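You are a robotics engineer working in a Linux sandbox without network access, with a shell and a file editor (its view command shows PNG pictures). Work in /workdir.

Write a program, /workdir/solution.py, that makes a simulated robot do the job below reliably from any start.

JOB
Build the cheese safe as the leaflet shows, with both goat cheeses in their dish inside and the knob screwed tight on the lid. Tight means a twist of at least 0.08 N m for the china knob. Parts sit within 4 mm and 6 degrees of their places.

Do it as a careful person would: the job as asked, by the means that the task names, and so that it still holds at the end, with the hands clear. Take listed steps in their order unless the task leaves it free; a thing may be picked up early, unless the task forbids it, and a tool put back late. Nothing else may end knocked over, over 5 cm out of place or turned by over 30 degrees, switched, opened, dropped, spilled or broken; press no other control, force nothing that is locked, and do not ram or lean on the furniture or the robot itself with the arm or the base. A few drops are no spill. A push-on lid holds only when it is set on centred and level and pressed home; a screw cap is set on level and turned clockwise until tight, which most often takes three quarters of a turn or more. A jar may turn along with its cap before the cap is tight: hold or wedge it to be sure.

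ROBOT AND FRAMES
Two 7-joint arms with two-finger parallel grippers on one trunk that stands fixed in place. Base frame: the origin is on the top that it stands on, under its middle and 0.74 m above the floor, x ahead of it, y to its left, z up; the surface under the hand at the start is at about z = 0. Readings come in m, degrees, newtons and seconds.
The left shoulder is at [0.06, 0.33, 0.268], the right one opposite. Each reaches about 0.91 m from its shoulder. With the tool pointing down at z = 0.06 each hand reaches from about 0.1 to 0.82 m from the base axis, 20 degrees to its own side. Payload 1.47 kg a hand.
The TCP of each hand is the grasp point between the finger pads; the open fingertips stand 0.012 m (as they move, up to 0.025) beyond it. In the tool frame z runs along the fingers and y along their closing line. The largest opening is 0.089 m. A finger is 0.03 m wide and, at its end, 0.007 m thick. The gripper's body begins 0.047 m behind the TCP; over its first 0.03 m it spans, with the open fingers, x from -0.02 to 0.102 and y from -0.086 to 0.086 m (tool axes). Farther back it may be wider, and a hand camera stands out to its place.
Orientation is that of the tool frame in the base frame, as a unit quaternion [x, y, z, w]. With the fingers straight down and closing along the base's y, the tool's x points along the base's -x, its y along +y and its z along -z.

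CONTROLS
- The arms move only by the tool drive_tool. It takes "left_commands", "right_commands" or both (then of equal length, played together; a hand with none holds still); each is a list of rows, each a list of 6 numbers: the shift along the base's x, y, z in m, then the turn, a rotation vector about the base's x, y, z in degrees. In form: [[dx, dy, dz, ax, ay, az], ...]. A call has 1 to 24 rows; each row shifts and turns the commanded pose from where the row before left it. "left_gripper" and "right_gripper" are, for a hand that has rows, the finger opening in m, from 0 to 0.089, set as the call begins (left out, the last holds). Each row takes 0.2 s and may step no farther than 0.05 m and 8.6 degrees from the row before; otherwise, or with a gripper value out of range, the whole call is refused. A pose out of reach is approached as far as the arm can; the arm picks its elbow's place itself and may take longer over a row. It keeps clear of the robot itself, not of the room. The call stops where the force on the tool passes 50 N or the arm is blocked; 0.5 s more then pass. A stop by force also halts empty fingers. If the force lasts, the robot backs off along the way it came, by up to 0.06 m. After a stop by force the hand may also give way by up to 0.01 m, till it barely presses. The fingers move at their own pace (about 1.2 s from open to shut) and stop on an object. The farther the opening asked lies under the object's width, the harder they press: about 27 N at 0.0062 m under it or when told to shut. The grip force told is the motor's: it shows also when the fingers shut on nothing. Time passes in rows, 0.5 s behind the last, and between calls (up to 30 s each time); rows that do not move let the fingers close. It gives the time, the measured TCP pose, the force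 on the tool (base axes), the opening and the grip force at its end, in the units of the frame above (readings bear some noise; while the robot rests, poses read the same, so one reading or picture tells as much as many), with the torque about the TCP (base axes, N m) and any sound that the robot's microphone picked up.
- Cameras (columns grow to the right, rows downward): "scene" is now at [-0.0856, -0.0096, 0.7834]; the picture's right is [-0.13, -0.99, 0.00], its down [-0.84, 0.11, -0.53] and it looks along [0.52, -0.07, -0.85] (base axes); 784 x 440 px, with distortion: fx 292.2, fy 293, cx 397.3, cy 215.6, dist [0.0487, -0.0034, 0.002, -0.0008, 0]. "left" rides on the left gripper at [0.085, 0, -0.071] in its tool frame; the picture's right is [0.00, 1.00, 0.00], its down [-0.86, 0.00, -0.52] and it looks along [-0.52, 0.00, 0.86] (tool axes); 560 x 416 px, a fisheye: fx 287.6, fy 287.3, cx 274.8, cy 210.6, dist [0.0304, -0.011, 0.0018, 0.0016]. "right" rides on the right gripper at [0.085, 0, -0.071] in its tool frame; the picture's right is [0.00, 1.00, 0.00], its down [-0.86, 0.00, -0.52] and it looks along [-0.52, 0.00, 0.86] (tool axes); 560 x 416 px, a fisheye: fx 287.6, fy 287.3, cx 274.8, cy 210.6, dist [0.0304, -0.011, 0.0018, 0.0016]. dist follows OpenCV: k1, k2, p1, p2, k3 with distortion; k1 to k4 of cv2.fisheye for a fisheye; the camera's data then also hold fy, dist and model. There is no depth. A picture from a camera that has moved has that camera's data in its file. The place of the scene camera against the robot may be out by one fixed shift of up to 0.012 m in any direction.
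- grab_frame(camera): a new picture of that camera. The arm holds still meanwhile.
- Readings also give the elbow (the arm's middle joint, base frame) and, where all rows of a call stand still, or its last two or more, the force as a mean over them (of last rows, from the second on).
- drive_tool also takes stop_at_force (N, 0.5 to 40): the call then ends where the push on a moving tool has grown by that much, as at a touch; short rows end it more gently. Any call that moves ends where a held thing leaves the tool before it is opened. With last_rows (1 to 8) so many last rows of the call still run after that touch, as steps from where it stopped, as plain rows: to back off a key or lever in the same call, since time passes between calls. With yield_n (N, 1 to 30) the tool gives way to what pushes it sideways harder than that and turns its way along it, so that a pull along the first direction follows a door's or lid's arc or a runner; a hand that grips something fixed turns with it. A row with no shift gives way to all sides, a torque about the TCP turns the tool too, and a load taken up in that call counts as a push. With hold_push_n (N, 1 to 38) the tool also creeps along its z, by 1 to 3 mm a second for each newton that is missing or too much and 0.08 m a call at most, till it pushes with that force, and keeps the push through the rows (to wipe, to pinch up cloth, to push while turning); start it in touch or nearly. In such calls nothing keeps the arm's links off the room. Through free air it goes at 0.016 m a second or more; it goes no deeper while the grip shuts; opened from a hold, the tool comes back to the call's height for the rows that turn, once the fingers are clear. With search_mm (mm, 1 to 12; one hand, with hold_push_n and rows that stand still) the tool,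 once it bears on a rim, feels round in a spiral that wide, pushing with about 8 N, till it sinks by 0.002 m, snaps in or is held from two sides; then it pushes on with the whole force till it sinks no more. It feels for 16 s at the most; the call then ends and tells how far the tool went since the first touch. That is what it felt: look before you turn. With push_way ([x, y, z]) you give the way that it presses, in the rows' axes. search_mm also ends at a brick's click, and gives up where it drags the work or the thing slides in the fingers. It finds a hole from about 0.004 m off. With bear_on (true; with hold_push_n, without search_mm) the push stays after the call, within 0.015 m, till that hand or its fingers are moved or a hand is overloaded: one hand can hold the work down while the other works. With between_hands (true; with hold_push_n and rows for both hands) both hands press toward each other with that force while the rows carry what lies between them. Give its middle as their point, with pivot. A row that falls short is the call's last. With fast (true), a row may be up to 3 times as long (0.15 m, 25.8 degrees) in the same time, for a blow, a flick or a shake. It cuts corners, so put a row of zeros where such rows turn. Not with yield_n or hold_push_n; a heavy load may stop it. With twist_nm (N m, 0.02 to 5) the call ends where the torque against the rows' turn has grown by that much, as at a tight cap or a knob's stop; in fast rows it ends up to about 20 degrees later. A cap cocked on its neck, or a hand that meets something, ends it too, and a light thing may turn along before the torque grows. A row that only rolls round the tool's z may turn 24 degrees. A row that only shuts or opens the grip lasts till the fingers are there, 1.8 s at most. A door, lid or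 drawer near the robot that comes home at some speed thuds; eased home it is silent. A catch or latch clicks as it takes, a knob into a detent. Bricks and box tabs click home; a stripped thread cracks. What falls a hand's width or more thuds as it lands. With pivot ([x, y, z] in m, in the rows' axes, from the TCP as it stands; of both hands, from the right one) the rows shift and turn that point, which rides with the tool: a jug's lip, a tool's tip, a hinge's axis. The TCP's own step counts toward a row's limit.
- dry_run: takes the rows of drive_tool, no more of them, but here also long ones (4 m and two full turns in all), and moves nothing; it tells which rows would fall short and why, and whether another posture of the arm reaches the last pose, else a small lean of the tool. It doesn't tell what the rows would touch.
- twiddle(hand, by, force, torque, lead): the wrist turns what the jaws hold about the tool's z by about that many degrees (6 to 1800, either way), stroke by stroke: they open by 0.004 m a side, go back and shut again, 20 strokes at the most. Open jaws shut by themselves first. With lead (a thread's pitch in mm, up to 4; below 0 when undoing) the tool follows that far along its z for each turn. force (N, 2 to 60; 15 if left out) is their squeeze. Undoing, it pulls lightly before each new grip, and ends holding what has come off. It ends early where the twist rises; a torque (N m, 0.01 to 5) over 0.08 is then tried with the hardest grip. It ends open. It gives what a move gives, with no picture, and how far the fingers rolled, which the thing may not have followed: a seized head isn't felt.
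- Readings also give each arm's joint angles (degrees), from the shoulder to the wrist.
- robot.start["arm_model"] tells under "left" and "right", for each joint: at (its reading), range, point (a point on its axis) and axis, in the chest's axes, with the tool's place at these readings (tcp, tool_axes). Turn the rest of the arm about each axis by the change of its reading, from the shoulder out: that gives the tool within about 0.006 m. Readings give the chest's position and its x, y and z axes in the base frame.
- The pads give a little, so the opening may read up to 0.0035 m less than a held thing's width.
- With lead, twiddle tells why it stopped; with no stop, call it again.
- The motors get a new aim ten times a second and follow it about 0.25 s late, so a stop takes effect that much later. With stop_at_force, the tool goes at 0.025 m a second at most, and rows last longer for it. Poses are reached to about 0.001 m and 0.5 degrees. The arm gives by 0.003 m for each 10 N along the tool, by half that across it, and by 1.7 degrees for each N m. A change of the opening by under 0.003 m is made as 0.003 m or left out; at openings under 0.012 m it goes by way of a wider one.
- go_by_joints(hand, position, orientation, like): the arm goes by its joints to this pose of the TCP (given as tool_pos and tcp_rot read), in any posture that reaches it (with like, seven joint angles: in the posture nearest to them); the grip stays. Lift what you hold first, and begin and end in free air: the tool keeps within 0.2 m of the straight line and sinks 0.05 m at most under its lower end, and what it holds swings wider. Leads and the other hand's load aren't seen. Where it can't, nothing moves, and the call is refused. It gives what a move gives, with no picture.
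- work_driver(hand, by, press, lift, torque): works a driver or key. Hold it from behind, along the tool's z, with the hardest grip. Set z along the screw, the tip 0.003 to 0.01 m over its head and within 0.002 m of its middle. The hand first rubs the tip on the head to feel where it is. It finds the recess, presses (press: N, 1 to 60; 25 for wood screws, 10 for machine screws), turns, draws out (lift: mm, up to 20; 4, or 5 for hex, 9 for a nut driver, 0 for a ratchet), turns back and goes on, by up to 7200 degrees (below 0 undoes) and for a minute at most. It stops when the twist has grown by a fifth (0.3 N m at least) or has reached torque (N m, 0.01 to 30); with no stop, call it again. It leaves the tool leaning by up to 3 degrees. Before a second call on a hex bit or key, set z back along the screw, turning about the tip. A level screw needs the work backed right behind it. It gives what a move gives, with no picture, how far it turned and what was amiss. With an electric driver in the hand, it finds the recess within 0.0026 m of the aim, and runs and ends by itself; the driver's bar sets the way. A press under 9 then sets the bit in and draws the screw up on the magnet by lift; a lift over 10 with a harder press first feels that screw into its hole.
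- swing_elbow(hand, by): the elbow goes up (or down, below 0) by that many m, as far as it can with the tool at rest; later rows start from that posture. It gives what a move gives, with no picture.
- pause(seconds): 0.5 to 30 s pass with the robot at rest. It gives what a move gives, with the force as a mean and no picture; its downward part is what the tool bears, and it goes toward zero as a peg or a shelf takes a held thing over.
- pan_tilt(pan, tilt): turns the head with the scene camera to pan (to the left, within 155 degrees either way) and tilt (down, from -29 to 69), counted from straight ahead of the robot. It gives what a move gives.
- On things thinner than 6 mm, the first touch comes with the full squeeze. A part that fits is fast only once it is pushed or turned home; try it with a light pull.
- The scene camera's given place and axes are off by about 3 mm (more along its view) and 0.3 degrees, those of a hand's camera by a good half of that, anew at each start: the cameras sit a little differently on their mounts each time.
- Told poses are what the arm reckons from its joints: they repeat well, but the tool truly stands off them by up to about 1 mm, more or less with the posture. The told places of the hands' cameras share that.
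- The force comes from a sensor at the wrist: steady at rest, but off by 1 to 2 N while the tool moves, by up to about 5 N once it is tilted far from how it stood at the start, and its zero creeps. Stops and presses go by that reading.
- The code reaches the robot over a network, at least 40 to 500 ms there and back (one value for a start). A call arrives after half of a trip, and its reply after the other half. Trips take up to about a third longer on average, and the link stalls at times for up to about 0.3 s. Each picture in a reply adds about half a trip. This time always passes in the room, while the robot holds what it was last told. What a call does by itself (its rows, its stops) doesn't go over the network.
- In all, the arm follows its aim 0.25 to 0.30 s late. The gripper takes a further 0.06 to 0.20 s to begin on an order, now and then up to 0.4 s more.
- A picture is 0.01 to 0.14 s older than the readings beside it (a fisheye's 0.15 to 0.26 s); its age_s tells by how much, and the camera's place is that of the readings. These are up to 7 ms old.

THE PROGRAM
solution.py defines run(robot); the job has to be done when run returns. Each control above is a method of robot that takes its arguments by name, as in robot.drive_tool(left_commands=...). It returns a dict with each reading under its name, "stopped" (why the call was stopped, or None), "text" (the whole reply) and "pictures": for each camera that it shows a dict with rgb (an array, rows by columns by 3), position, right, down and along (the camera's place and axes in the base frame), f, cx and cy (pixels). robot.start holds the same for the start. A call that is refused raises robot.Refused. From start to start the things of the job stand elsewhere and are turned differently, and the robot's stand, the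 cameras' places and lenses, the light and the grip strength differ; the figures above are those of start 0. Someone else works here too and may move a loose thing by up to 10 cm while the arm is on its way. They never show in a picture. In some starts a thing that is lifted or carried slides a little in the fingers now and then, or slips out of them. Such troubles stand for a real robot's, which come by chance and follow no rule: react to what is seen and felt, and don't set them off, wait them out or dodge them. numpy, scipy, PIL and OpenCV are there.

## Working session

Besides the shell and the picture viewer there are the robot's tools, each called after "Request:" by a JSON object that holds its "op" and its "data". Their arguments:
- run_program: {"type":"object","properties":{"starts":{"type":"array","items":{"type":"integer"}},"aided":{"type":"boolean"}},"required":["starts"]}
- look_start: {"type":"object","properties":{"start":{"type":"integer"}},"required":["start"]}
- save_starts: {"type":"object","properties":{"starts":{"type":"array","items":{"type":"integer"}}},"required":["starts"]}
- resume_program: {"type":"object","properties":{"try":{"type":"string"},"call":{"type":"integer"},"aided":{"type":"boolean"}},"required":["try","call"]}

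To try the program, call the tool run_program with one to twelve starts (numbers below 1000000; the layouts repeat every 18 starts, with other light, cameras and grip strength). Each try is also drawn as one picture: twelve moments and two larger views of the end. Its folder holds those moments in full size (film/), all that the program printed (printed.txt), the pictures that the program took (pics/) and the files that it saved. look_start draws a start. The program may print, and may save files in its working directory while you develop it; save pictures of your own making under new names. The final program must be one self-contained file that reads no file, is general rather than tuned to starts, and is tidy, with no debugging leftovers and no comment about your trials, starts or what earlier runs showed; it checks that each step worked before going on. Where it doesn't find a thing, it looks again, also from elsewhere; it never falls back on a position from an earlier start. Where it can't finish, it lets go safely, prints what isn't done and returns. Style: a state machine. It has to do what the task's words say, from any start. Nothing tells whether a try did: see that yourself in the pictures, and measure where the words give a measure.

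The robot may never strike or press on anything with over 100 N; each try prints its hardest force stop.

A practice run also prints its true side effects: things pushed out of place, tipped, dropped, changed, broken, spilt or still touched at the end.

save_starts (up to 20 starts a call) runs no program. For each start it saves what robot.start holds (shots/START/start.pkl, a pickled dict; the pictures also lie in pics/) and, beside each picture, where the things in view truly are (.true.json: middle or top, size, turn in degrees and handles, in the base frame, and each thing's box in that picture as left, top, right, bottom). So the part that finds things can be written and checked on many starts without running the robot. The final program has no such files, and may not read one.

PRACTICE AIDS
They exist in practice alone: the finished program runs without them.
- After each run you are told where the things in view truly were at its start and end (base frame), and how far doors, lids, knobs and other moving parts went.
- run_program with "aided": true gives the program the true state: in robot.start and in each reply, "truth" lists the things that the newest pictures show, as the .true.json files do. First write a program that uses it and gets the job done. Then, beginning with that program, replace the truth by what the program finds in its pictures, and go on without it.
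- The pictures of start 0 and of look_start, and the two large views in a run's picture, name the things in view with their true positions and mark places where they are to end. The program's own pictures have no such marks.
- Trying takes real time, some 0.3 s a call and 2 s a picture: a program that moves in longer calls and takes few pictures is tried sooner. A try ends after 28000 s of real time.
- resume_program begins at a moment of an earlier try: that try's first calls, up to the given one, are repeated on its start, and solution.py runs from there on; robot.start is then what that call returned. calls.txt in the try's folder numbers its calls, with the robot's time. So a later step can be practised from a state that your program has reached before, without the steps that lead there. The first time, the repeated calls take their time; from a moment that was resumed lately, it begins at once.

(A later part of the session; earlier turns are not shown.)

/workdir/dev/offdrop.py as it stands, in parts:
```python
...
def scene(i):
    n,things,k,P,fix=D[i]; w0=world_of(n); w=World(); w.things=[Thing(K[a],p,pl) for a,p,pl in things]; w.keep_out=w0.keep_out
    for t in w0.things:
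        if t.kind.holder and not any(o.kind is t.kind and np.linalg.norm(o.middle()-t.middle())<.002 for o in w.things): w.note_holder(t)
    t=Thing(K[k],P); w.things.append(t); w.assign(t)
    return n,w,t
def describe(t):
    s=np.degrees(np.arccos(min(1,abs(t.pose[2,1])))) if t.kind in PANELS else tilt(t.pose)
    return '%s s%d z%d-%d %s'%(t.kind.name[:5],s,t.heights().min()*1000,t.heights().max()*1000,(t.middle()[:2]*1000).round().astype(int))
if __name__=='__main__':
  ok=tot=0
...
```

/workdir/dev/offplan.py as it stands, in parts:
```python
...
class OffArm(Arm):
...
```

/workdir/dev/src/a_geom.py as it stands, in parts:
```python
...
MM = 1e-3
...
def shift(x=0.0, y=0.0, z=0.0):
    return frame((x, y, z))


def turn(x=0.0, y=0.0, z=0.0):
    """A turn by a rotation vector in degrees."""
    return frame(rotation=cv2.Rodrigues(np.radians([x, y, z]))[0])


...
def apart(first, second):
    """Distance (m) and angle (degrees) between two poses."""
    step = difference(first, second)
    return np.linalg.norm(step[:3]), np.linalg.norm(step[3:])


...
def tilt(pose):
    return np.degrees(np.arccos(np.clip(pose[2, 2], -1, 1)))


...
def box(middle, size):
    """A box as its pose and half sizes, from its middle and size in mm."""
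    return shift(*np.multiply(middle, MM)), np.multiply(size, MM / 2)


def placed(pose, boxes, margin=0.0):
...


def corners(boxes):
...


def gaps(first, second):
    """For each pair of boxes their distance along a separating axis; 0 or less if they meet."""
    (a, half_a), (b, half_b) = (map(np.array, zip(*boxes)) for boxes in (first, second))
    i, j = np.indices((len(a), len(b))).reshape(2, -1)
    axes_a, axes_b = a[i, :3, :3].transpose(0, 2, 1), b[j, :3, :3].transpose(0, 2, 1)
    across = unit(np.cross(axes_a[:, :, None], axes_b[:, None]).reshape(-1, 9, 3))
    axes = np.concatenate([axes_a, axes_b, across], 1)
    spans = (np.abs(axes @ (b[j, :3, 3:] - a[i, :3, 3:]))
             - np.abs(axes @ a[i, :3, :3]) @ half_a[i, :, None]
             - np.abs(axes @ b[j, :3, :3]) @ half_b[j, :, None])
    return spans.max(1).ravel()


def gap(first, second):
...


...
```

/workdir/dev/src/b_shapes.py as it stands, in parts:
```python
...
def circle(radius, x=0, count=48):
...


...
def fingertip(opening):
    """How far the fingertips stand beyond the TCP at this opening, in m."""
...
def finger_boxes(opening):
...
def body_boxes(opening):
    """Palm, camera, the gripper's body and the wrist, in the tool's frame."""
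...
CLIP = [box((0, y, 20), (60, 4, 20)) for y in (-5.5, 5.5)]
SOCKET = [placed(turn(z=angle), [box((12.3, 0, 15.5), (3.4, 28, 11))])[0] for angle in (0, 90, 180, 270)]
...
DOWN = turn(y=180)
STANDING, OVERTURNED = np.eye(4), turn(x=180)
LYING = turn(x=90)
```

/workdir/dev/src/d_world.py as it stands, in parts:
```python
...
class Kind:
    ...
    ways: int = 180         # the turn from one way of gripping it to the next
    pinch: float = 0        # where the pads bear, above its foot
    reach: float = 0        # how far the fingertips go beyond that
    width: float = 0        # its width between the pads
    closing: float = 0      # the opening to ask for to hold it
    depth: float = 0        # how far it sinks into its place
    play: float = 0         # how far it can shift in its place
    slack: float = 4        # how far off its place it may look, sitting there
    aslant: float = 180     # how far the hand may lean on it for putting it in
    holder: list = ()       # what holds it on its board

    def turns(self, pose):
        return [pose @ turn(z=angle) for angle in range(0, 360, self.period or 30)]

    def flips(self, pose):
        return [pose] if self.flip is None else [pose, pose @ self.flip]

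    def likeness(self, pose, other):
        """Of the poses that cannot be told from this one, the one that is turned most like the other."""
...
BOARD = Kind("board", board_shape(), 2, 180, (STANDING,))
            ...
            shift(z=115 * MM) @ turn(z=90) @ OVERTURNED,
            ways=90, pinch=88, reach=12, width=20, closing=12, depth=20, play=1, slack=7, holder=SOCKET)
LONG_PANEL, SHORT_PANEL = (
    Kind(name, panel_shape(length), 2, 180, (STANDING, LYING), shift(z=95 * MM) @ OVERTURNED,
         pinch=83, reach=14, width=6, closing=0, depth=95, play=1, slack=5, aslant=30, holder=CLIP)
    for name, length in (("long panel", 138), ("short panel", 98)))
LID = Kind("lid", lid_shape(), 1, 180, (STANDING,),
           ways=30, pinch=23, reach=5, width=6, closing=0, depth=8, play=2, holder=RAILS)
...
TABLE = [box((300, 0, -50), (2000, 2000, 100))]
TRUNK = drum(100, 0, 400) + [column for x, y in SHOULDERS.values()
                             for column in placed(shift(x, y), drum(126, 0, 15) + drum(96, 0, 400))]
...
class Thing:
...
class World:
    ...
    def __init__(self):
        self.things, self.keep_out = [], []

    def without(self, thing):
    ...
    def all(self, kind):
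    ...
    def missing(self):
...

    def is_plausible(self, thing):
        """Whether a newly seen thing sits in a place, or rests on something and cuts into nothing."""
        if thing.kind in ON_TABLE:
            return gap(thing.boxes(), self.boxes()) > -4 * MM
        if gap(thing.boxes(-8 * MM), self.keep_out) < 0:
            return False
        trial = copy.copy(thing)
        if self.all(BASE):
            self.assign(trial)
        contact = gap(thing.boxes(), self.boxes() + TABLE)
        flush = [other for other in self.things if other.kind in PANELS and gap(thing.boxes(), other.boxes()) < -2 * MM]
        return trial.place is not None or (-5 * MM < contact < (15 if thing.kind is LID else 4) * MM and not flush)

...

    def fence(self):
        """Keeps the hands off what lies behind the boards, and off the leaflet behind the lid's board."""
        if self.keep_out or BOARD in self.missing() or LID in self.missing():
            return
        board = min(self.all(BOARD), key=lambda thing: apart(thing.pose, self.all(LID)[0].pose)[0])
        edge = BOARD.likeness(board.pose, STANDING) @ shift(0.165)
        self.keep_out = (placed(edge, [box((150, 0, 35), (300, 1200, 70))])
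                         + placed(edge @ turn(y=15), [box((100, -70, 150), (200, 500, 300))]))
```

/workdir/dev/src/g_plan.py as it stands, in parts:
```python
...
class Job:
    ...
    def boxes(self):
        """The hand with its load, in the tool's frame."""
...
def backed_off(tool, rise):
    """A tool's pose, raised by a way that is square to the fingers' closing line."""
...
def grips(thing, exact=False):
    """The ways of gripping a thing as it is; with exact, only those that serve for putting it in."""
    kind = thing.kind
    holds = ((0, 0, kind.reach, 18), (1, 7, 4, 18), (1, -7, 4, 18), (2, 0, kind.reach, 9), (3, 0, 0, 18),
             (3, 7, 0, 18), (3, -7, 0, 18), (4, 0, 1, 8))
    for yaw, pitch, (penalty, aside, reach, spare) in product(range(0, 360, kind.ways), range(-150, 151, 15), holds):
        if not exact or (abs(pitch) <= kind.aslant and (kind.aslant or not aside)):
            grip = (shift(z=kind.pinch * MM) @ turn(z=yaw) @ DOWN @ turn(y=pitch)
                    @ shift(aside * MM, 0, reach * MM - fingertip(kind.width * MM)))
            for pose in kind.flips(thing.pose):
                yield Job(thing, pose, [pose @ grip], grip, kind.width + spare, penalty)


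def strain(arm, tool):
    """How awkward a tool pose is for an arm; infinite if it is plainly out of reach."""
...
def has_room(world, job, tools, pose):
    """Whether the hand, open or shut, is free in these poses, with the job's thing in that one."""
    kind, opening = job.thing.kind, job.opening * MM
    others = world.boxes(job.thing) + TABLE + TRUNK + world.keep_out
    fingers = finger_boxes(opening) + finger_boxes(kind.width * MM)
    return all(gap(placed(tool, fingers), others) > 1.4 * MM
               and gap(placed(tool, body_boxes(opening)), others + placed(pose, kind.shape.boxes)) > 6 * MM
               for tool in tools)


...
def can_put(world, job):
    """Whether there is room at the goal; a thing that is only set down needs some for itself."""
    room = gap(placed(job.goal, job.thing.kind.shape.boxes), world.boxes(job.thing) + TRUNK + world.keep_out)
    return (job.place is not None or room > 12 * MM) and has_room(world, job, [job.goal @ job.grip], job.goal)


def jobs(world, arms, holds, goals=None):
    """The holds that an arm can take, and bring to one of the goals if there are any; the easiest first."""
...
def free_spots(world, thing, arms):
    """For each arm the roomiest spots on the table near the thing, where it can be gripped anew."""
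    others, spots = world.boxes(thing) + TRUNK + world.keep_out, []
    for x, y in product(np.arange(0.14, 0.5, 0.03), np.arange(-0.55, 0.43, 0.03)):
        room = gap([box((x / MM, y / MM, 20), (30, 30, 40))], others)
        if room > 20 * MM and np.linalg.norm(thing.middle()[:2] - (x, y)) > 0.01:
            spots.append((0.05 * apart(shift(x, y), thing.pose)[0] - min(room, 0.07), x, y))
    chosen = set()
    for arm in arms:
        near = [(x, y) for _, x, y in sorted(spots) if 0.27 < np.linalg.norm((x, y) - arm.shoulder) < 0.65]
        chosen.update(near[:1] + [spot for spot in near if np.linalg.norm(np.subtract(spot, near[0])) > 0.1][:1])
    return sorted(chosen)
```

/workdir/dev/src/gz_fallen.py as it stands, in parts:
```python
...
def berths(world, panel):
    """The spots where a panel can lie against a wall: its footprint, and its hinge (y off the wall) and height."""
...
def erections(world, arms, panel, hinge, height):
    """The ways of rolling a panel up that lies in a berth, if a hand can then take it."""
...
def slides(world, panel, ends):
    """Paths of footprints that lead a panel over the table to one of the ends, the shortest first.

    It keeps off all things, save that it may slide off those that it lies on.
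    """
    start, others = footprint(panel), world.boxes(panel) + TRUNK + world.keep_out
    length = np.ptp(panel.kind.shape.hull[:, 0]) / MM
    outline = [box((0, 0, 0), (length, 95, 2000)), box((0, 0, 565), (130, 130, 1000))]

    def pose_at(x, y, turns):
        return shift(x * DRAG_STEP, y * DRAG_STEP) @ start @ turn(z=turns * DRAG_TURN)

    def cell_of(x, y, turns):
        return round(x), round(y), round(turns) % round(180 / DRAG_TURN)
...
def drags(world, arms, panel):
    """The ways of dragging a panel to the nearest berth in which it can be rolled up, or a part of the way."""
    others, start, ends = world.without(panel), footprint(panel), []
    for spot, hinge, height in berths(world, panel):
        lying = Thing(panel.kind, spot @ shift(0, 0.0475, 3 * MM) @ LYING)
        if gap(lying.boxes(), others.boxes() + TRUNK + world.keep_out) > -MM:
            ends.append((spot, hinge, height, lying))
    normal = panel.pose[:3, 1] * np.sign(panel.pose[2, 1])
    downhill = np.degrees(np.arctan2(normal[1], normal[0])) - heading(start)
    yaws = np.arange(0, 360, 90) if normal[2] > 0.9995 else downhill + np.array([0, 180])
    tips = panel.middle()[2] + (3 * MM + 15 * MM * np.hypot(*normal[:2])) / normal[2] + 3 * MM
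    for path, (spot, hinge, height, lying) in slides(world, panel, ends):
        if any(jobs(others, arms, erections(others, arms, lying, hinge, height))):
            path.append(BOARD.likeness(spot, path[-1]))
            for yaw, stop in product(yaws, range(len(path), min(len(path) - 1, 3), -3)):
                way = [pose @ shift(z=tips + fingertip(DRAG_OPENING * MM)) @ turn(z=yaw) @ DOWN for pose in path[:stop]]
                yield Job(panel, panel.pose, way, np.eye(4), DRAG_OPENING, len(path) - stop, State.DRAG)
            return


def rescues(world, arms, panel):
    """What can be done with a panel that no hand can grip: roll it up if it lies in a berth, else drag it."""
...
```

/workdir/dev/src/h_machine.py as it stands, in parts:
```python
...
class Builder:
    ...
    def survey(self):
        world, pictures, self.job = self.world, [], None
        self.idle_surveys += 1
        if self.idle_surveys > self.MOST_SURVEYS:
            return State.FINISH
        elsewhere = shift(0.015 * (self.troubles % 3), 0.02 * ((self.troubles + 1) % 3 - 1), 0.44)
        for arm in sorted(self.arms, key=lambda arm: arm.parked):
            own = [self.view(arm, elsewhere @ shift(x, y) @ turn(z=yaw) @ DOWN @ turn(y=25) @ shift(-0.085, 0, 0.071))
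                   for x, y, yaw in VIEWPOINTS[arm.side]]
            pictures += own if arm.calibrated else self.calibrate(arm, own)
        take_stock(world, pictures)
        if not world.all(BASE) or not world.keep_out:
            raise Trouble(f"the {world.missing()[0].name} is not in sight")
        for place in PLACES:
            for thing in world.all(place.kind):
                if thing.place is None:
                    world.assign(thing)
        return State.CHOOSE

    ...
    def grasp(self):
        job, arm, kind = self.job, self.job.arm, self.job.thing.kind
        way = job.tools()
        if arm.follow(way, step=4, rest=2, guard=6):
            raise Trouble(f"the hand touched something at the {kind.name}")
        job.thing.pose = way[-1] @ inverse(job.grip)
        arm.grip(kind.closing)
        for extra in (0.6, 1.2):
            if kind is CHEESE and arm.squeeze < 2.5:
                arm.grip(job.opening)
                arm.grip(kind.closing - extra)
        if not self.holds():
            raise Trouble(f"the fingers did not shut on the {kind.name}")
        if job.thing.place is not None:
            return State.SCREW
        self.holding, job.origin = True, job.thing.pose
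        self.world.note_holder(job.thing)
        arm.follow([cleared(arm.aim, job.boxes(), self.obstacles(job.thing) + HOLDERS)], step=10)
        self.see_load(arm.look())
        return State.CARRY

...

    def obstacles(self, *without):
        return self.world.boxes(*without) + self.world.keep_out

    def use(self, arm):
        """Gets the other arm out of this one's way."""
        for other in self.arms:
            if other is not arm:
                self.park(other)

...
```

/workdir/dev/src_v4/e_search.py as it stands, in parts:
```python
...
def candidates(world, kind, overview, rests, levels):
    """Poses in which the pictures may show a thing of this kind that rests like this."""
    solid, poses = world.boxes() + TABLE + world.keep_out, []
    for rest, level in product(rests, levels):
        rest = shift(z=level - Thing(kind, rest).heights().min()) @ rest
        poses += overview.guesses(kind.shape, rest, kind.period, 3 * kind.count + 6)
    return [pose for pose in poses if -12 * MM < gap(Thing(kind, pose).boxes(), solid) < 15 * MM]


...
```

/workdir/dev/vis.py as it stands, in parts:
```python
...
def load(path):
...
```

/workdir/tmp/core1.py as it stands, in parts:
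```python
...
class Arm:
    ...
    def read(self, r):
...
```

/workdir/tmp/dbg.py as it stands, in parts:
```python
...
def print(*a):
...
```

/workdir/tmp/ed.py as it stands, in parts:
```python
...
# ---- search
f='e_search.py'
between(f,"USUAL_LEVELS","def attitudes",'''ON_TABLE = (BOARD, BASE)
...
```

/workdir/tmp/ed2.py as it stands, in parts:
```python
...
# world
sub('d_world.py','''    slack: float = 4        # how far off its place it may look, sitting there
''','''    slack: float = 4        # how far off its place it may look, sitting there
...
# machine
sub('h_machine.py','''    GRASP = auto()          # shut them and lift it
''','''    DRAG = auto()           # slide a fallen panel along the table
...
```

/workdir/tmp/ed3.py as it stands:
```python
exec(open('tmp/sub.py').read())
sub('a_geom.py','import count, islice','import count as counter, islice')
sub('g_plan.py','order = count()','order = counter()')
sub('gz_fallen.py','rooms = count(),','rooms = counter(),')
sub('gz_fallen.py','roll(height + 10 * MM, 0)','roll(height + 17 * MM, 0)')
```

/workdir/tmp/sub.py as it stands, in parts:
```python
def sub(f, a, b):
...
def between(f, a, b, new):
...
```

```bash
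cd /workdir; (OMP_NUM_THREADS=1 timeout 570 python dev/offdrop.py 0 panel > tmp/o0.txt 2>&1 &  OMP_NUM_THREADS=1 timeout 570 python dev/offdrop.py 1 panel > tmp/o1.txt 2>&1; wait); cat tmp/o0.txt tmp/o1.txt | cut -c1-150
```

```text
15 L0 long  s90 z25-120 [314 -98] grip0 0s
16 L0 long  s79 z9-131 [362   1] grip15 1s
17 L0 long  s64 z9-122 [431 139] scoop28/1* grip0 2s
20 L0 long  s89 z0-104 [457 -49] grip4 0s
22 L0 short s26 z0-51 [ 334 -283] scoop45/4* grip0 3s
23 L0 short s89 z120-215 [ 342 -200] grip0 0s
24 L0 short s6 z20-36 [300  71] scoop45/7* grip60 7s
25 L0 short s13 z9-46 [ 331 -285] scoop31/8* scoop0/1* scoop0/1* scoop0/1* scoop0/1* scoop0/1* scoop0/1* scoop0/1* 40s
26 L0 short s19 z9-46 [374  42] scoop45/5* grip0 2s
27 L0 short s2 z25-36 [355   9] scoop45/7* grip0 2s
28 L0 short s89 z120-215 [359 -51] grip0 0s
29 L0 short s16 z9-48 [370  56] scoop45/5* grip0 2s
48 L2 long  s51 z0-111 [421  97] scoop38/1* grip45* grip0 5s
49 L2 long  s89 z120-215 [391  57] grip0 0s
50 L2 long  s62 z0-87 [404  84] grip27 0s
52 L2 long  s7 z0-20 [567 297] FAIL 8s
53 L2 long  s6 z0-21 [564 219] FAIL 7s
54 L2 long  s0 z0-5 [581  35] FAIL 10s
55 L2 long  s76 z9-119 [502 122] grip15 1s
58 L2 short s84 z0-113 [346 161] grip13 1s
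59 L2 short s89 z0-114 [351 163] grip12 1s
60 L2 short s89 z0-111 [473 144] grip51 0s
61 L2 short s7 z9-32 [401 136] scoop30/9* grip30* grip0 11s
62 L2 short s7 z0-17 [419 138] drag24 erect98 grip59 26s
63 L2 short s89 z0-135 [476 165] grip53 1s
83 L4 long  s59 z0-122 [282  60] scoop30/1* grip45* grip0 9s
84 L4 long  s75 z9-144 [258 185] scoop14/1* grip60 4s
85 L4 long  s21 z25-66 [357 245] scoop45/5* grip0 3s
86 L4 long  s85 z9-105 [408 257] grip4 0s
87 L4 long  s10 z0-32 [419  37] FAIL 34s
88 L4 long  s86 z25-164 [ 240 -139] grip45* grip0 6s
90 L4 short s20 z0-38 [235  51] scoop30/6* grip0 3s
91 L4 short s88 z67-204 [268 -84] grip45 1s
92 L4 short s53 z9-89 [321 105] grip36 1s
96 L4 short s4 z0-15 [412  11] FAIL 30s
97 L4 short s67 z0-113 [373  47] grip28 0s
119 L6 long  s0 z0-5 [388 -19] FAIL 7s
120 L6 long  s85 z9-105 [460 256] grip4 0s
121 L6 long  s72 z9-102 [429 156] scoop17/1* grip0 2s
123 L6 long  s30 z0-74 [326 -41] FAIL 5s
124 L6 short s87 z74-209 [ 261 -131] grip25 0s
125 L6 short s84 z9-121 [308  82] grip11 1s
126 L6 short s17 z9-45 [358  91] scoop47/7* grip0 3s
128 L6 short s38 z0-78 [341  40] drag7 erect95 grip0 11s
129 L6 short s14 z6-44 [336  67] FAIL 6s
130 L6 short s25 z0-52 [317  82] scoop45/4* grip0 2s
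152 L8 long  s78 z9-104 [418 255] grip11 1s
153 L8 long  s72 z0-92 [374 151] grip17 0s
156 L8 long  s3 z0-16 [464  98] FAIL 6s
158 L8 short s78 z0-103 [337 133] FAIL 2s
159 L8 short s12 z9-42 [321 140] FAIL 5s
161 L8 short s89 z0-134 [356 167] grip5 1s
162 L8 short s68 z0-90 [405 102] FAIL 3s
163 L8 short s0 z120-126 [306   1] scoop30/9* grip0 11s
164 L8 short s13 z8-35 [507 217] scoop32/9* grip30* grip14 9s
184 L10 long  s12 z9-36 [354 245] scoop46/7* grip60 5s
191 L10 long  s85 z9-105 [502 256] grip4 0s
192 L10 short s35 z20-103 [432 -26] scoop39/6* grip60 4s
193 L10 short s84 z73-205 [ 452 -138] grip32 0s
194 L10 short s87 z36-132 [ 464 -153] grip2 0s
195 L10 short s89 z71-204 [ 452 -136] grip32 1s
196 L10 short s20 z0-52 [479  85] scoop46/5* grip60 6s
197 L10 short s89 z120-215 [432 -22] grip0 0s
198 L10 short s65 z44-166 [444 -76] grip28 0s
199 L10 short s13 z6-43 [495  89] FAIL 22s
227 L12 long  s48 z9-110 [379 239] scoop43/1* grip0 1s
229 L12 long  s14 z0-37 [521 256] FAIL 10s
232 L12 short s89 z120-215 [246 -41] grip0 0s
234 L12 short s86 z76-207 [269 -26] grip29 1s
235 L12 short s87 z9-121 [310 111] grip10 1s
237 L12 short s81 z78-212 [388   3] grip11 1s
239 L12 short s85 z25-121 [398  17] grip4 0s
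260 L14 long  s0 z0-5 [511  76] FAIL 19s
263 L14 long  s17 z0-40 [342 104] FAIL 7s
264 L14 long  s67 z9-99 [446 291] grip22 0s
265 L14 long  s12 z0-40 [447  96] drag4- FAIL 41s
266 L14 long  s50 z24-112 [430 341] grip40 1s
267 L14 long  s5 z0-20 [484 146] FAIL 21s
268 L14 short s86 z68-204 [275  19] grip28 1s
269 L14 short s0 z0-5 [119  85] FAIL 8s
272 L14 short s88 z0-107 [407 124] grip53 0s
273 L14 short s0 z0-5 [463  87] FAIL 22s
275 L14 short s89 z0-136 [399 105] grip18 0s
297 L16 long  s16 z9-52 [359 189] scoop30/7* grip0 3s
300 L16 long  s6 z0-18 [527 214] FAIL 6s
301 L16 long  s74 z0-113 [431  75] grip18 0s
304 L16 short s53 z0-111 [311  40] FAIL 2s
306 L16 short s0 z0-5 [461 -12] FAIL 31s
307 L16 short s89 z120-215 [ 316 -140] grip0 0s
309 L16 short s41 z63-131 [301 -47] FAIL 2s
ok 65 of 90
14 L1 long  s51 z0-133 [341 178] scoop38/4* scoop0/1* grip60 6s
17 L1 long  s85 z0-95 [400 233] scoop4/1* grip0 1s
19 L1 long  s18 z0-34 [263  82] scoop45/5* grip0 2s
22 L1 short s0 z29-35 [359 167] scoop45/7* grip0 2s
23 L1 short s85 z0-127 [318 104] grip25 0s
25 L1 short s89 z120-215 [284 -36] grip0 0s
26 L1 short s18 z0-35 [357 175] scoop45/5* grip0 2s
27 L1 short s89 z0-97 [454 100] grip59 0s
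28 L1 short s20 z0-52 [414 129] scoop34/8* grip0 3s
51 L3 long  s9 z0-21 [361 175] scoop30/8* grip0 4s
52 L3 long  s0 z0-5 [559 174] FAIL 5s
54 L3 long  s89 z120-215 [410 -11] grip0 0s
56 L3 short s27 z0-63 [414 194] scoop46/4* grip0 2s
57 L3 short s0 z0-5 [297 163] FAIL 5s
59 L3 short s84 z67-204 [353  20] grip18 1s
60 L3 short s19 z0-36 [423 183] scoop48/7* grip30* grip0 11s
61 L3 short s20 z0-39 [413 238] scoop45/5* grip0 2s
82 L5 long  s59 z0-84 [265 106] scoop30/1* grip0 2s
83 L5 long  s89 z120-215 [308  30] grip0 0s
86 L5 long  s0 z0-5 [569  35] FAIL 21s
89 L5 long  s0 z0-5 [640 222] FAIL 5s
90 L5 short s12 z9-36 [403 203] scoop30/7* grip0 3s
93 L5 short s26 z11-75 [339 155] scoop36/7* grip30* grip0 11s
96 L5 short s85 z72-205 [359 -25] grip34 1s
97 L5 short s0 z120-126 [362  23] scoop30/9* grip0 12s
117 L7 long  s80 z9-104 [347 147] grip9 1s
119 L7 long  s17 z0-41 [316  52] FAIL 18s
122 L7 long  s23 z0-61 [ 328 -183] scoop31/6* grip0 2s
123 L7 long  s89 z120-215 [212 -69] grip0 0s
124 L7 short s22 z0-45 [274 125] scoop49/7* grip0 3s
125 L7 short s88 z74-206 [194   0] grip16 1s
126 L7 short s12 z9-36 [350 174] scoop46/7* grip59 6s
127 L7 short s86 z80-213 [188   9] grip17 1s
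128 L7 short s86 z9-105 [407 175] grip3 0s
131 L7 short s81 z25-123 [303 -89] scoop8/1* grip30* grip0 8s
153 L9 long  s89 z66-215 [214 -51] grip13 0s
156 L9 long  s29 z0-73 [ 312 -132] FAIL 4s
157 L9 long  s89 z120-215 [ 301 -111] grip0 0s
158 L9 long  s89 z25-163 [ 306 -117] scoop0/1* grip60 2s
159 L9 long  s27 z0-48 [424 202] scoop30/6* grip0 1s
162 L9 short s18 z0-35 [303 125] scoop45/5* grip0 2s
163 L9 short s60 z0-85 [300  14] grip32 0s
164 L9 short s88 z73-208 [ 222 -135] grip24 0s
165 L9 short s19 z9-59 [ 276 -279] scoop46/6* grip60 5s
167 L9 short s14 z0-36 [326  37] scoop46/7* grip60 7s
188 L11 long  s59 z0-84 [415 138] grip30 1s
189 L11 long  s77 z0-135 [368 184] scoop12/1* grip45* grip0 7s
190 L11 long  s75 z0-134 [369 176] scoop14/1* grip45* grip0 5s
193 L11 long  s0 z0-5 [557 173] FAIL 7s
194 L11 long  s0 z0-5 [569 304] FAIL 14s
196 L11 short s89 z0-97 [363 180] grip60 1s
197 L11 short s12 z0-32 [410 141] scoop31/8* grip59 5s
200 L11 short s32 z0-55 [471 190] grip59 0s
202 L11 short s90 z0-97 [483 126] grip60 0s
229 L13 long  s7 z0-17 [595 119] FAIL 14s
231 L13 short s12 z9-36 [400 172] scoop46/7* grip30* grip0 8s
232 L13 short s85 z78-212 [298  14] grip35 1s
234 L13 short s89 z25-120 [450  82] scoop0/1* grip0 1s
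236 L13 short s5 z0-15 [517  70] FAIL 17s
256 L15 long  s69 z9-141 [311 246] scoop20/1* scoop0/1* scoop0/1* scoop0/1* scoop0/1* scoop0/1* scoop0/1* scoop0/1* 25s
257 L15 long  s85 z9-105 [356 311] grip4 1s
259 L15 long  s68 z9-140 [306 246] scoop21/1* grip60 3s
260 L15 long  s12 z9-52 [434 278] scoop45/6* grip0 4s
261 L15 long  s88 z67-215 [354 -85] grip27 0s
262 L15 long  s54 z9-113 [439 244] scoop37/1* grip0 1s
265 L15 short s89 z0-135 [318  89] grip22 1s
266 L15 short s7 z9-33 [379  96] FAIL 10s
267 L15 short s89 z0-123 [318  97] grip5 1s
268 L15 short s0 z9-15 [488 141] FAIL 24s
269 L15 short s0 z0-5 [517  32] FAIL 21s
270 L15 short s89 z0-111 [426 114] grip10 0s
294 L17 long  s17 z9-44 [377 219] scoop45/5* grip0 3s
295 L17 long  s66 z9-99 [434 193] grip23 1s
298 L17 long  s0 z0-5 [540 -14] FAIL 10s
304 L17 short s13 z6-37 [507  87] scoop45/5* grip0 2s
305 L17 short s89 z63-199 [366 -99] grip21 0s
ok 61 of 76
```

```bash
cd /workdir; cat > tmp/v1.py <<'EOF'
import sys
ids=sys.argv[2:]; sys.argv=[0,sys.argv[1],'panel']
src=open('dev/offdrop.py').read(); exec(src[:src.index("if __name__")])
S=0.42
def px(p): return np.int32(np.c_[(0.55-p[:,1])*1000*S,(0.72-p[:,0])*1000*S])
def draw(im,boxes,col,fill=False):
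    for b in boxes:
        h=cv2.convexHull(px(corners([b])))
        cv2.fillConvexPoly(im,h,col) if fill else cv2.polylines(im,[h],True,col,1)
ims=[]
for i in map(int,ids):
    n,w,t=scene(i); arms=[OffArm('right'),OffArm('left')]
    im=np.full((int(760*S),int(1100*S),3),255,np.uint8)
    draw(im,w.keep_out,(200,200,255),True); draw(im,w.boxes(t)+TRUNK,(90,90,90)); draw(im,t.boxes(),(0,160,0),True); draw(im,w.boxes(t),(90,90,90))
    others=w.without(t); ends=[]
    for spot,hinge,height in berths(w,t):
        lying=Thing(t.kind, spot @ shift(0, 0.0475, 3 * MM) @ LYING)
        if gap(lying.boxes(), others.boxes() + TRUNK + w.keep_out) > -MM:
            ends.append((spot,hinge,height,lying))
            if abs(spot[1,3])<.45:
                e=list(erections(others,arms,lying,hinge,height)); ok=any(jobs(others,arms,e))
                cv2.circle(im,tuple(map(int,px(spot[None,:3,3])[0])),3,(255,0,0) if ok else (0,0,255) if e else (0,200,255),-1)
    k=0
    for path,end in slides(w,t,ends):
        cv2.polylines(im,[px(np.array([p[:3,3] for p in path]))],False,(255,0,255),1); k+=1
        if k>5: break
    cv2.putText(im,'%d %s'%(i,describe(t)),(3,12),0,.45,(0,0,0)); ims.append(im)
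while len(ims)%3: ims.append(im*0)
cv2.imwrite('tmp/v%s.png'%sys.argv[1],np.vstack([np.hstack(ims[k:k+3]) for k in range(0,len(ims),3)]))
EOF
time OMP_NUM_THREADS=1 python tmp/v1.py 0 53 87 96 119 123 129 156 159 199 263 269 306
```

```text
Still running in the background as job /tmp/bash_jobs.1000/429f48875582 (pid 7425).
```

View /workdir/tmp/v0.png

```text
The path /workdir/tmp/v0.png does not exist. Please provide a valid path.
```

View /workdir/tmp/v0.png

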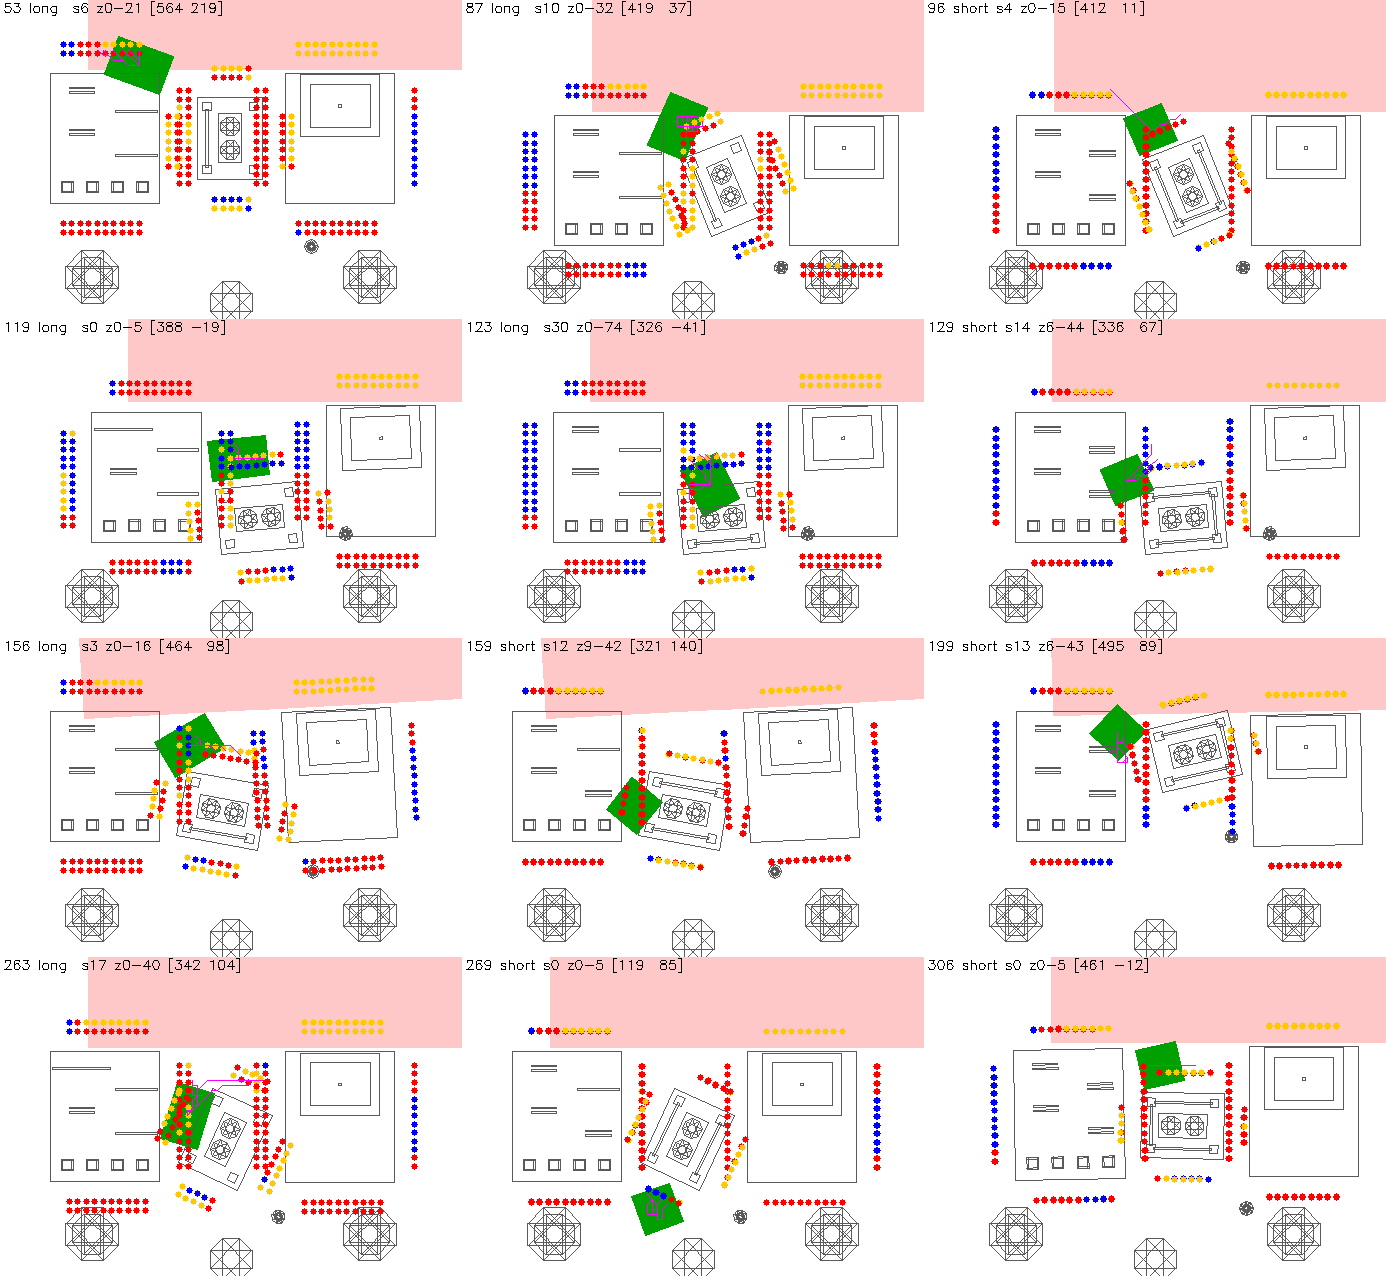

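```bash
cd /workdir; cat > tmp/ed4.py <<'EOF'
exec(open('tmp/sub.py').read())
sub('a_geom.py','''along a separating axis; 0 or less if they meet."""''','''along a separating axis; less than 0 if they cut into each other."""''')
sub('a_geom.py','''    return spans.max(1).ravel()
''','''    return np.where(np.linalg.norm(axes, axis=2) > 0.999, spans[..., 0], -np.inf).max(1)
''')
sub('d_world.py','''        self.things, self.keep_out = [], []
''','''        self.things, self.leaflet, self.far_side = [], [], []
''')
sub('d_world.py','''    def is_plausible(self, thing):''','''    def obstacles(self, load=None):
        """What a hand with this load keeps off; it goes behind the boards only for a thing that has fallen there."""
        fallen_there = load is not None and load.place is None and gap(load.boxes(), self.far_side) < 0
        return self.boxes(load) + self.leaflet + ([] if fallen_there else self.far_side)

    def is_plausible(self, thing):''')
sub('d_world.py','''        if gap(thing.boxes(-8 * MM), self.keep_out) < 0:''','''        if gap(thing.boxes(), self.leaflet) < -15 * MM:''')
between('d_world.py','    def fence(self):',None,'''    def fence(self):
        """Notes the table's far side, with other things on it, and the leaflet behind the lid's board."""
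        if self.leaflet or BOARD in self.missing() or LID in self.missing():
            return
        board = min(self.all(BOARD), key=lambda thing: apart(thing.pose, self.all(LID)[0].pose)[0])
        edge = BOARD.likeness(board.pose, STANDING) @ shift(0.165)
        self.far_side = placed(edge, [box((150, 0, 35), (300, 1200, 70))])
        self.leaflet = placed(edge @ turn(y=15), [box((100, -70, 150), (200, 500, 300))])


''')
sub('d_world.py','slack=7, holder=SOCKET','slack=7, aslant=15, holder=SOCKET')
sub('d_world.py','aslant=30, holder=CLIP','aslant=15, holder=CLIP')
sub('d_world.py','# how far the hand may lean on it for putting it in','# how far it, and the hand on it, may lean when it is taken to be put in')
sub('e_search.py','world.boxes() + TABLE + world.keep_out','world.boxes() + TABLE + world.leaflet')
sub('g_plan.py','''        if not exact or (abs(pitch) <= kind.aslant and (kind.aslant or not aside)):
            grip = (shift(z=kind.pinch * MM) @ turn(z=yaw) @ DOWN @ turn(y=pitch)
                    @ shift(aside * MM, 0, reach * MM - fingertip(kind.width * MM)))
            for pose in kind.flips(thing.pose):
                yield''','''        grip = (shift(z=kind.pinch * MM) @ turn(z=yaw) @ DOWN @ turn(y=pitch)
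                @ shift(aside * MM, 0, reach * MM - fingertip(kind.width * MM)))
        for pose in kind.flips(thing.pose):
            if not exact or (max(abs(pitch), abs(aside), tilt(pose) - 5) <= kind.aslant):
                yield''')
sub('g_plan.py','others = world.boxes(job.thing) + TABLE + TRUNK + world.keep_out','others = world.obstacles(job.thing) + TABLE + TRUNK')
sub('g_plan.py','world.boxes(job.thing) + TRUNK + world.keep_out)','world.obstacles(job.thing) + TRUNK)')
sub('g_plan.py','world.boxes(thing) + TRUNK + world.keep_out, []','world.without(thing).obstacles() + TRUNK, []')
sub('gz_fallen.py','world.boxes(panel) + TRUNK + world.keep_out','world.without(panel).obstacles() + TRUNK')
sub('gz_fallen.py','others.boxes() + TRUNK + world.keep_out','others.obstacles() + TRUNK')
sub('h_machine.py','not world.keep_out','not world.leaflet')
between('h_machine.py','    def obstacles(self, *without):','    def use(self','')
s=open('dev/src/h_machine.py').read().replace('self.obstacles(','self.world.obstacles('); open('dev/src/h_machine.py','w').write(s)
EOF
python tmp/ed4.py; grep -n keep_out dev/src/*.py; sed -i 's/w.keep_out=w0.keep_out/w.leaflet,w.far_side=w0.leaflet,w0.far_side/' dev/offdrop.py; sed -i 's/others.boxes() + TRUNK + w.keep_out/others.obstacles()+TRUNK/; s/w.keep_out/w.leaflet+w.far_side/; s/if abs(spot\[1,3\])<.45:/if np.linalg.norm(spot[:2,3]-t.middle()[:2])<.25:/' tmp/v1.py; cat tmp/t5.py
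(OMP_NUM_THREADS=1 timeout 570 python dev/offdrop.py 0 panel 25 52 53 54 62 87 96 119 123 128 129 156 158 159 162 199 229 260 263 265 267 269 273 300 304 306 309 > tmp/o0.txt 2>&1 &  OMP_NUM_THREADS=1 timeout 570 python dev/offdrop.py 1 panel 52 57 86 89 119 156 193 194 229 236 256 266 268 269 298 > tmp/o1.txt 2>&1; wait); cat tmp/o0.txt tmp/o1.txt | cut -c1-150
```

```text
exec(open('dev/off.py').read()); sys.path.insert(0,'tmp'); from nth import nth
def first_survey(d):
    n=int(d.split('start')[1]); pics=[]; info=''; old=int(d.split('/')[-1][:3])<=25; far=3 if old else 6
    for k0 in (1,far+4):
        own=[loadpic(nth(d,k)) for k in range(k0,k0+far+3)]; m=mount_by_fingers(own[:far]); own=[p.remounted(m) for p in own]
        base=find_base(own[:far])
        m2=m if base is None else mount_by_base(base,own); pics+=[p.remounted(m2) for p in own[:far]]
        info+=' %s %s'%(base is not None,difference(m,m2)[3:])
    return n,pics,info
_settle=settle
def settle(w,t,p): t.score=_settle(w,t,p); return t.score
if __name__=='__main__':
  part=int(sys.argv[1]); ds=sorted(sum((glob.glob('runs/%s_*'%r) for r in sys.argv[2].split(',')),[]))
  for d in ds[part::2]:
    t=time.time(); n,pics,info=first_survey(d); w=World(); take_stock(w,pics); first=report(w,n)
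    again=min((measure(w,th,pics,(4,4,0))[1] or 1,th.kind.name[:5]) for th in w.things)
    false=[]
    if len(sys.argv)>3:
      ov=Overview(pics)
      for k in KINDS[2:]:
        w2=w.without(None); k.count+=1; seek(w2,k,pics,candidates(w2,k,ov,k.rests if k.period else k.rests[:1],w.levels(k)),0.01); k.count-=1
        false.append(int(100*w2.things[-1].score) if len(w2.things)>len(w.things) else 0)
    print(n,first,'| again %.2f %s'%again,'false',false,'%.0fs'%(time.time()-t),info,flush=True)
25 L0 short s13 z9-46 [ 331 -285] scoop31/8* scoop0/1* scoop0/1* scoop0/1* scoop0/1* scoop0/1* scoop0/1* scoop0/1* 35s
52 L2 long  s7 z0-20 [567 297] drag21 erect138 grip44* grip14 14s
53 L2 long  s6 z0-21 [564 219] drag10- FAIL 13s
54 L2 long  s0 z0-5 [581  35] FAIL 5s
62 L2 short s7 z0-17 [419 138] drag22- FAIL 21s
87 L4 long  s10 z0-32 [419  37] FAIL 5s
96 L4 short s4 z0-15 [412  11] FAIL 7s
119 L6 long  s0 z0-5 [388 -19] FAIL 7s
123 L6 long  s30 z0-74 [326 -41] FAIL 14s
128 L6 short s38 z0-78 [341  40] drag7 erect95 grip0 12s
129 L6 short s14 z6-44 [336  67] FAIL 6s
156 L8 long  s3 z0-16 [464  98] FAIL 6s
158 L8 short s78 z0-103 [337 133] FAIL 2s
159 L8 short s12 z9-42 [321 140] FAIL 4s
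162 L8 short s68 z0-90 [405 102] FAIL 2s
199 L10 short s13 z6-43 [495  89] FAIL 4s
229 L12 long  s14 z0-37 [521 256] scoop46/7* grip30* grip0 10s
260 L14 long  s0 z0-5 [511  76] FAIL 7s
263 L14 long  s17 z0-40 [342 104] FAIL 5s
265 L14 long  s12 z0-40 [447  96] FAIL 4s
267 L14 long  s5 z0-20 [484 146] scoop45/7* grip45* grip0 11s
269 L14 short s0 z0-5 [119  85] FAIL 9s
273 L14 short s0 z0-5 [463  87] FAIL 6s
300 L16 long  s6 z0-18 [527 214] drag20 erect138 grip30* grip0 13s
304 L16 short s53 z0-111 [311  40] FAIL 2s
306 L16 short s0 z0-5 [461 -12] FAIL 9s
309 L16 short s41 z63-131 [301 -47] FAIL 3s
ok 5 of 27
52 L3 long  s0 z0-5 [559 174] FAIL 5s
57 L3 short s0 z0-5 [297 163] FAIL 5s
86 L5 long  s0 z0-5 [569  35] FAIL 9s
89 L5 long  s0 z0-5 [640 222] FAIL 4s
119 L7 long  s17 z0-41 [316  52] FAIL 5s
156 L9 long  s29 z0-73 [ 312 -132] FAIL 4s
193 L11 long  s0 z0-5 [557 173] FAIL 7s
194 L11 long  s0 z0-5 [569 304] FAIL 13s
229 L13 long  s7 z0-17 [595 119] scoop30/8* grip0 3s
236 L13 short s5 z0-15 [517  70] FAIL 5s
256 L15 long  s69 z9-141 [311 246] scoop20/1* scoop0/1* scoop0/1* scoop0/1* scoop0/1* scoop0/1* scoop0/1* scoop0/1* 25s
266 L15 short s7 z9-33 [379  96] FAIL 5s
268 L15 short s0 z9-15 [488 141] FAIL 6s
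269 L15 short s0 z0-5 [517  32] FAIL 6s
298 L17 long  s0 z0-5 [540 -14] FAIL 5s
ok 1 of 15
```

```bash
cd /workdir; cat > tmp/v2.py <<'EOF'
import sys
ids=sys.argv[2:]; sys.argv=[0,sys.argv[1],'panel']
src=open('dev/offdrop.py').read(); exec(src[:src.index("if __name__")])
def why(w,job):
    kind,opening=job.thing.kind,job.opening*MM
    names=[t.kind.name[:5]+('H' if k>=len(t.kind.shape.boxes) else '') for t in w.things if t is not job.thing for k in range(len(t.boxes()))]
    others=w.obstacles(job.thing)+TABLE+TRUNK; names+=['zone']*(len(others)-len(names)-1-len(TRUNK))+['table']+['trunk']*len(TRUNK)
    for n,tool in enumerate(job.way+[backed_off(job.way[0], r) for r in (0.03, 0.07)]):
        for part,bs,m in (('F',finger_boxes(opening),1.4),('B',body_boxes(opening),6)):
            g=gaps(placed(tool,bs),others)
            if g.min()<m*MM: return '%d:%s%d-%s%.0f'%(n,part,g.argmin()//len(others),names[g.argmin()%len(others)],g.min()*1000)
    return 'ok'
if __name__=='__main__':
 for i in map(int,ids):
    n,w,t=scene(i); arms=[OffArm('right'),OffArm('left')]; print(i,describe(t))
    for holds in rescues(w,arms,t):
        print('  ',len(holds),[(len(j.way),why(w,j),['%.0f'%max(strain(a,x) for x in j.way) for a in arms]) for j in holds if j.penalty==0])
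EOF
OMP_NUM_THREADS=1 python tmp/v2.py 0 119 123 129 156 269 306 260 273 & OMP_NUM_THREADS=1 python tmp/v1.py 1 52 57 86 119 156 193 236 268 269; wait
```

```text
119 long  s0 z0-5 [388 -19]
   4 [(3, '0:B1-short3', ['1', '2']), (3, '0:B1-post5', ['2', '2']), (3, '1:B2-post3', ['2', '1']), (3, 'ok', ['1', '1'])]
123 long  s30 z0-74 [326 -41]
   6 [(10, '0:F5-post-25', ['inf', '1']), (10, '0:F2-post-25', ['1', '2'])]
129 short s14 z6-44 [336  67]
   4 [(7, '0:B0-post4', ['2', '2']), (7, '0:B0-post4', ['1', '1'])]
156 long  s3 z0-16 [464  98]
   2 [(6, '0:F5-zone-1', ['1', '2']), (6, '0:F2-zone-1', ['inf', '1'])]
269 short s0 z0-5 [119  85]
   8 [(8, '0:B1-post5', ['2', '1']), (8, '7:F4-base1', ['1', 'inf']), (8, '0:B1-trunk-11', ['2', '2']), (8, '0:B1-post5', ['inf', '1'])]
306 short s0 z0-5 [461 -12]
   0 []
260 long  s0 z0-5 [511  76]
   0 []
273 short s0 z0-5 [463  87]
   0 []
```

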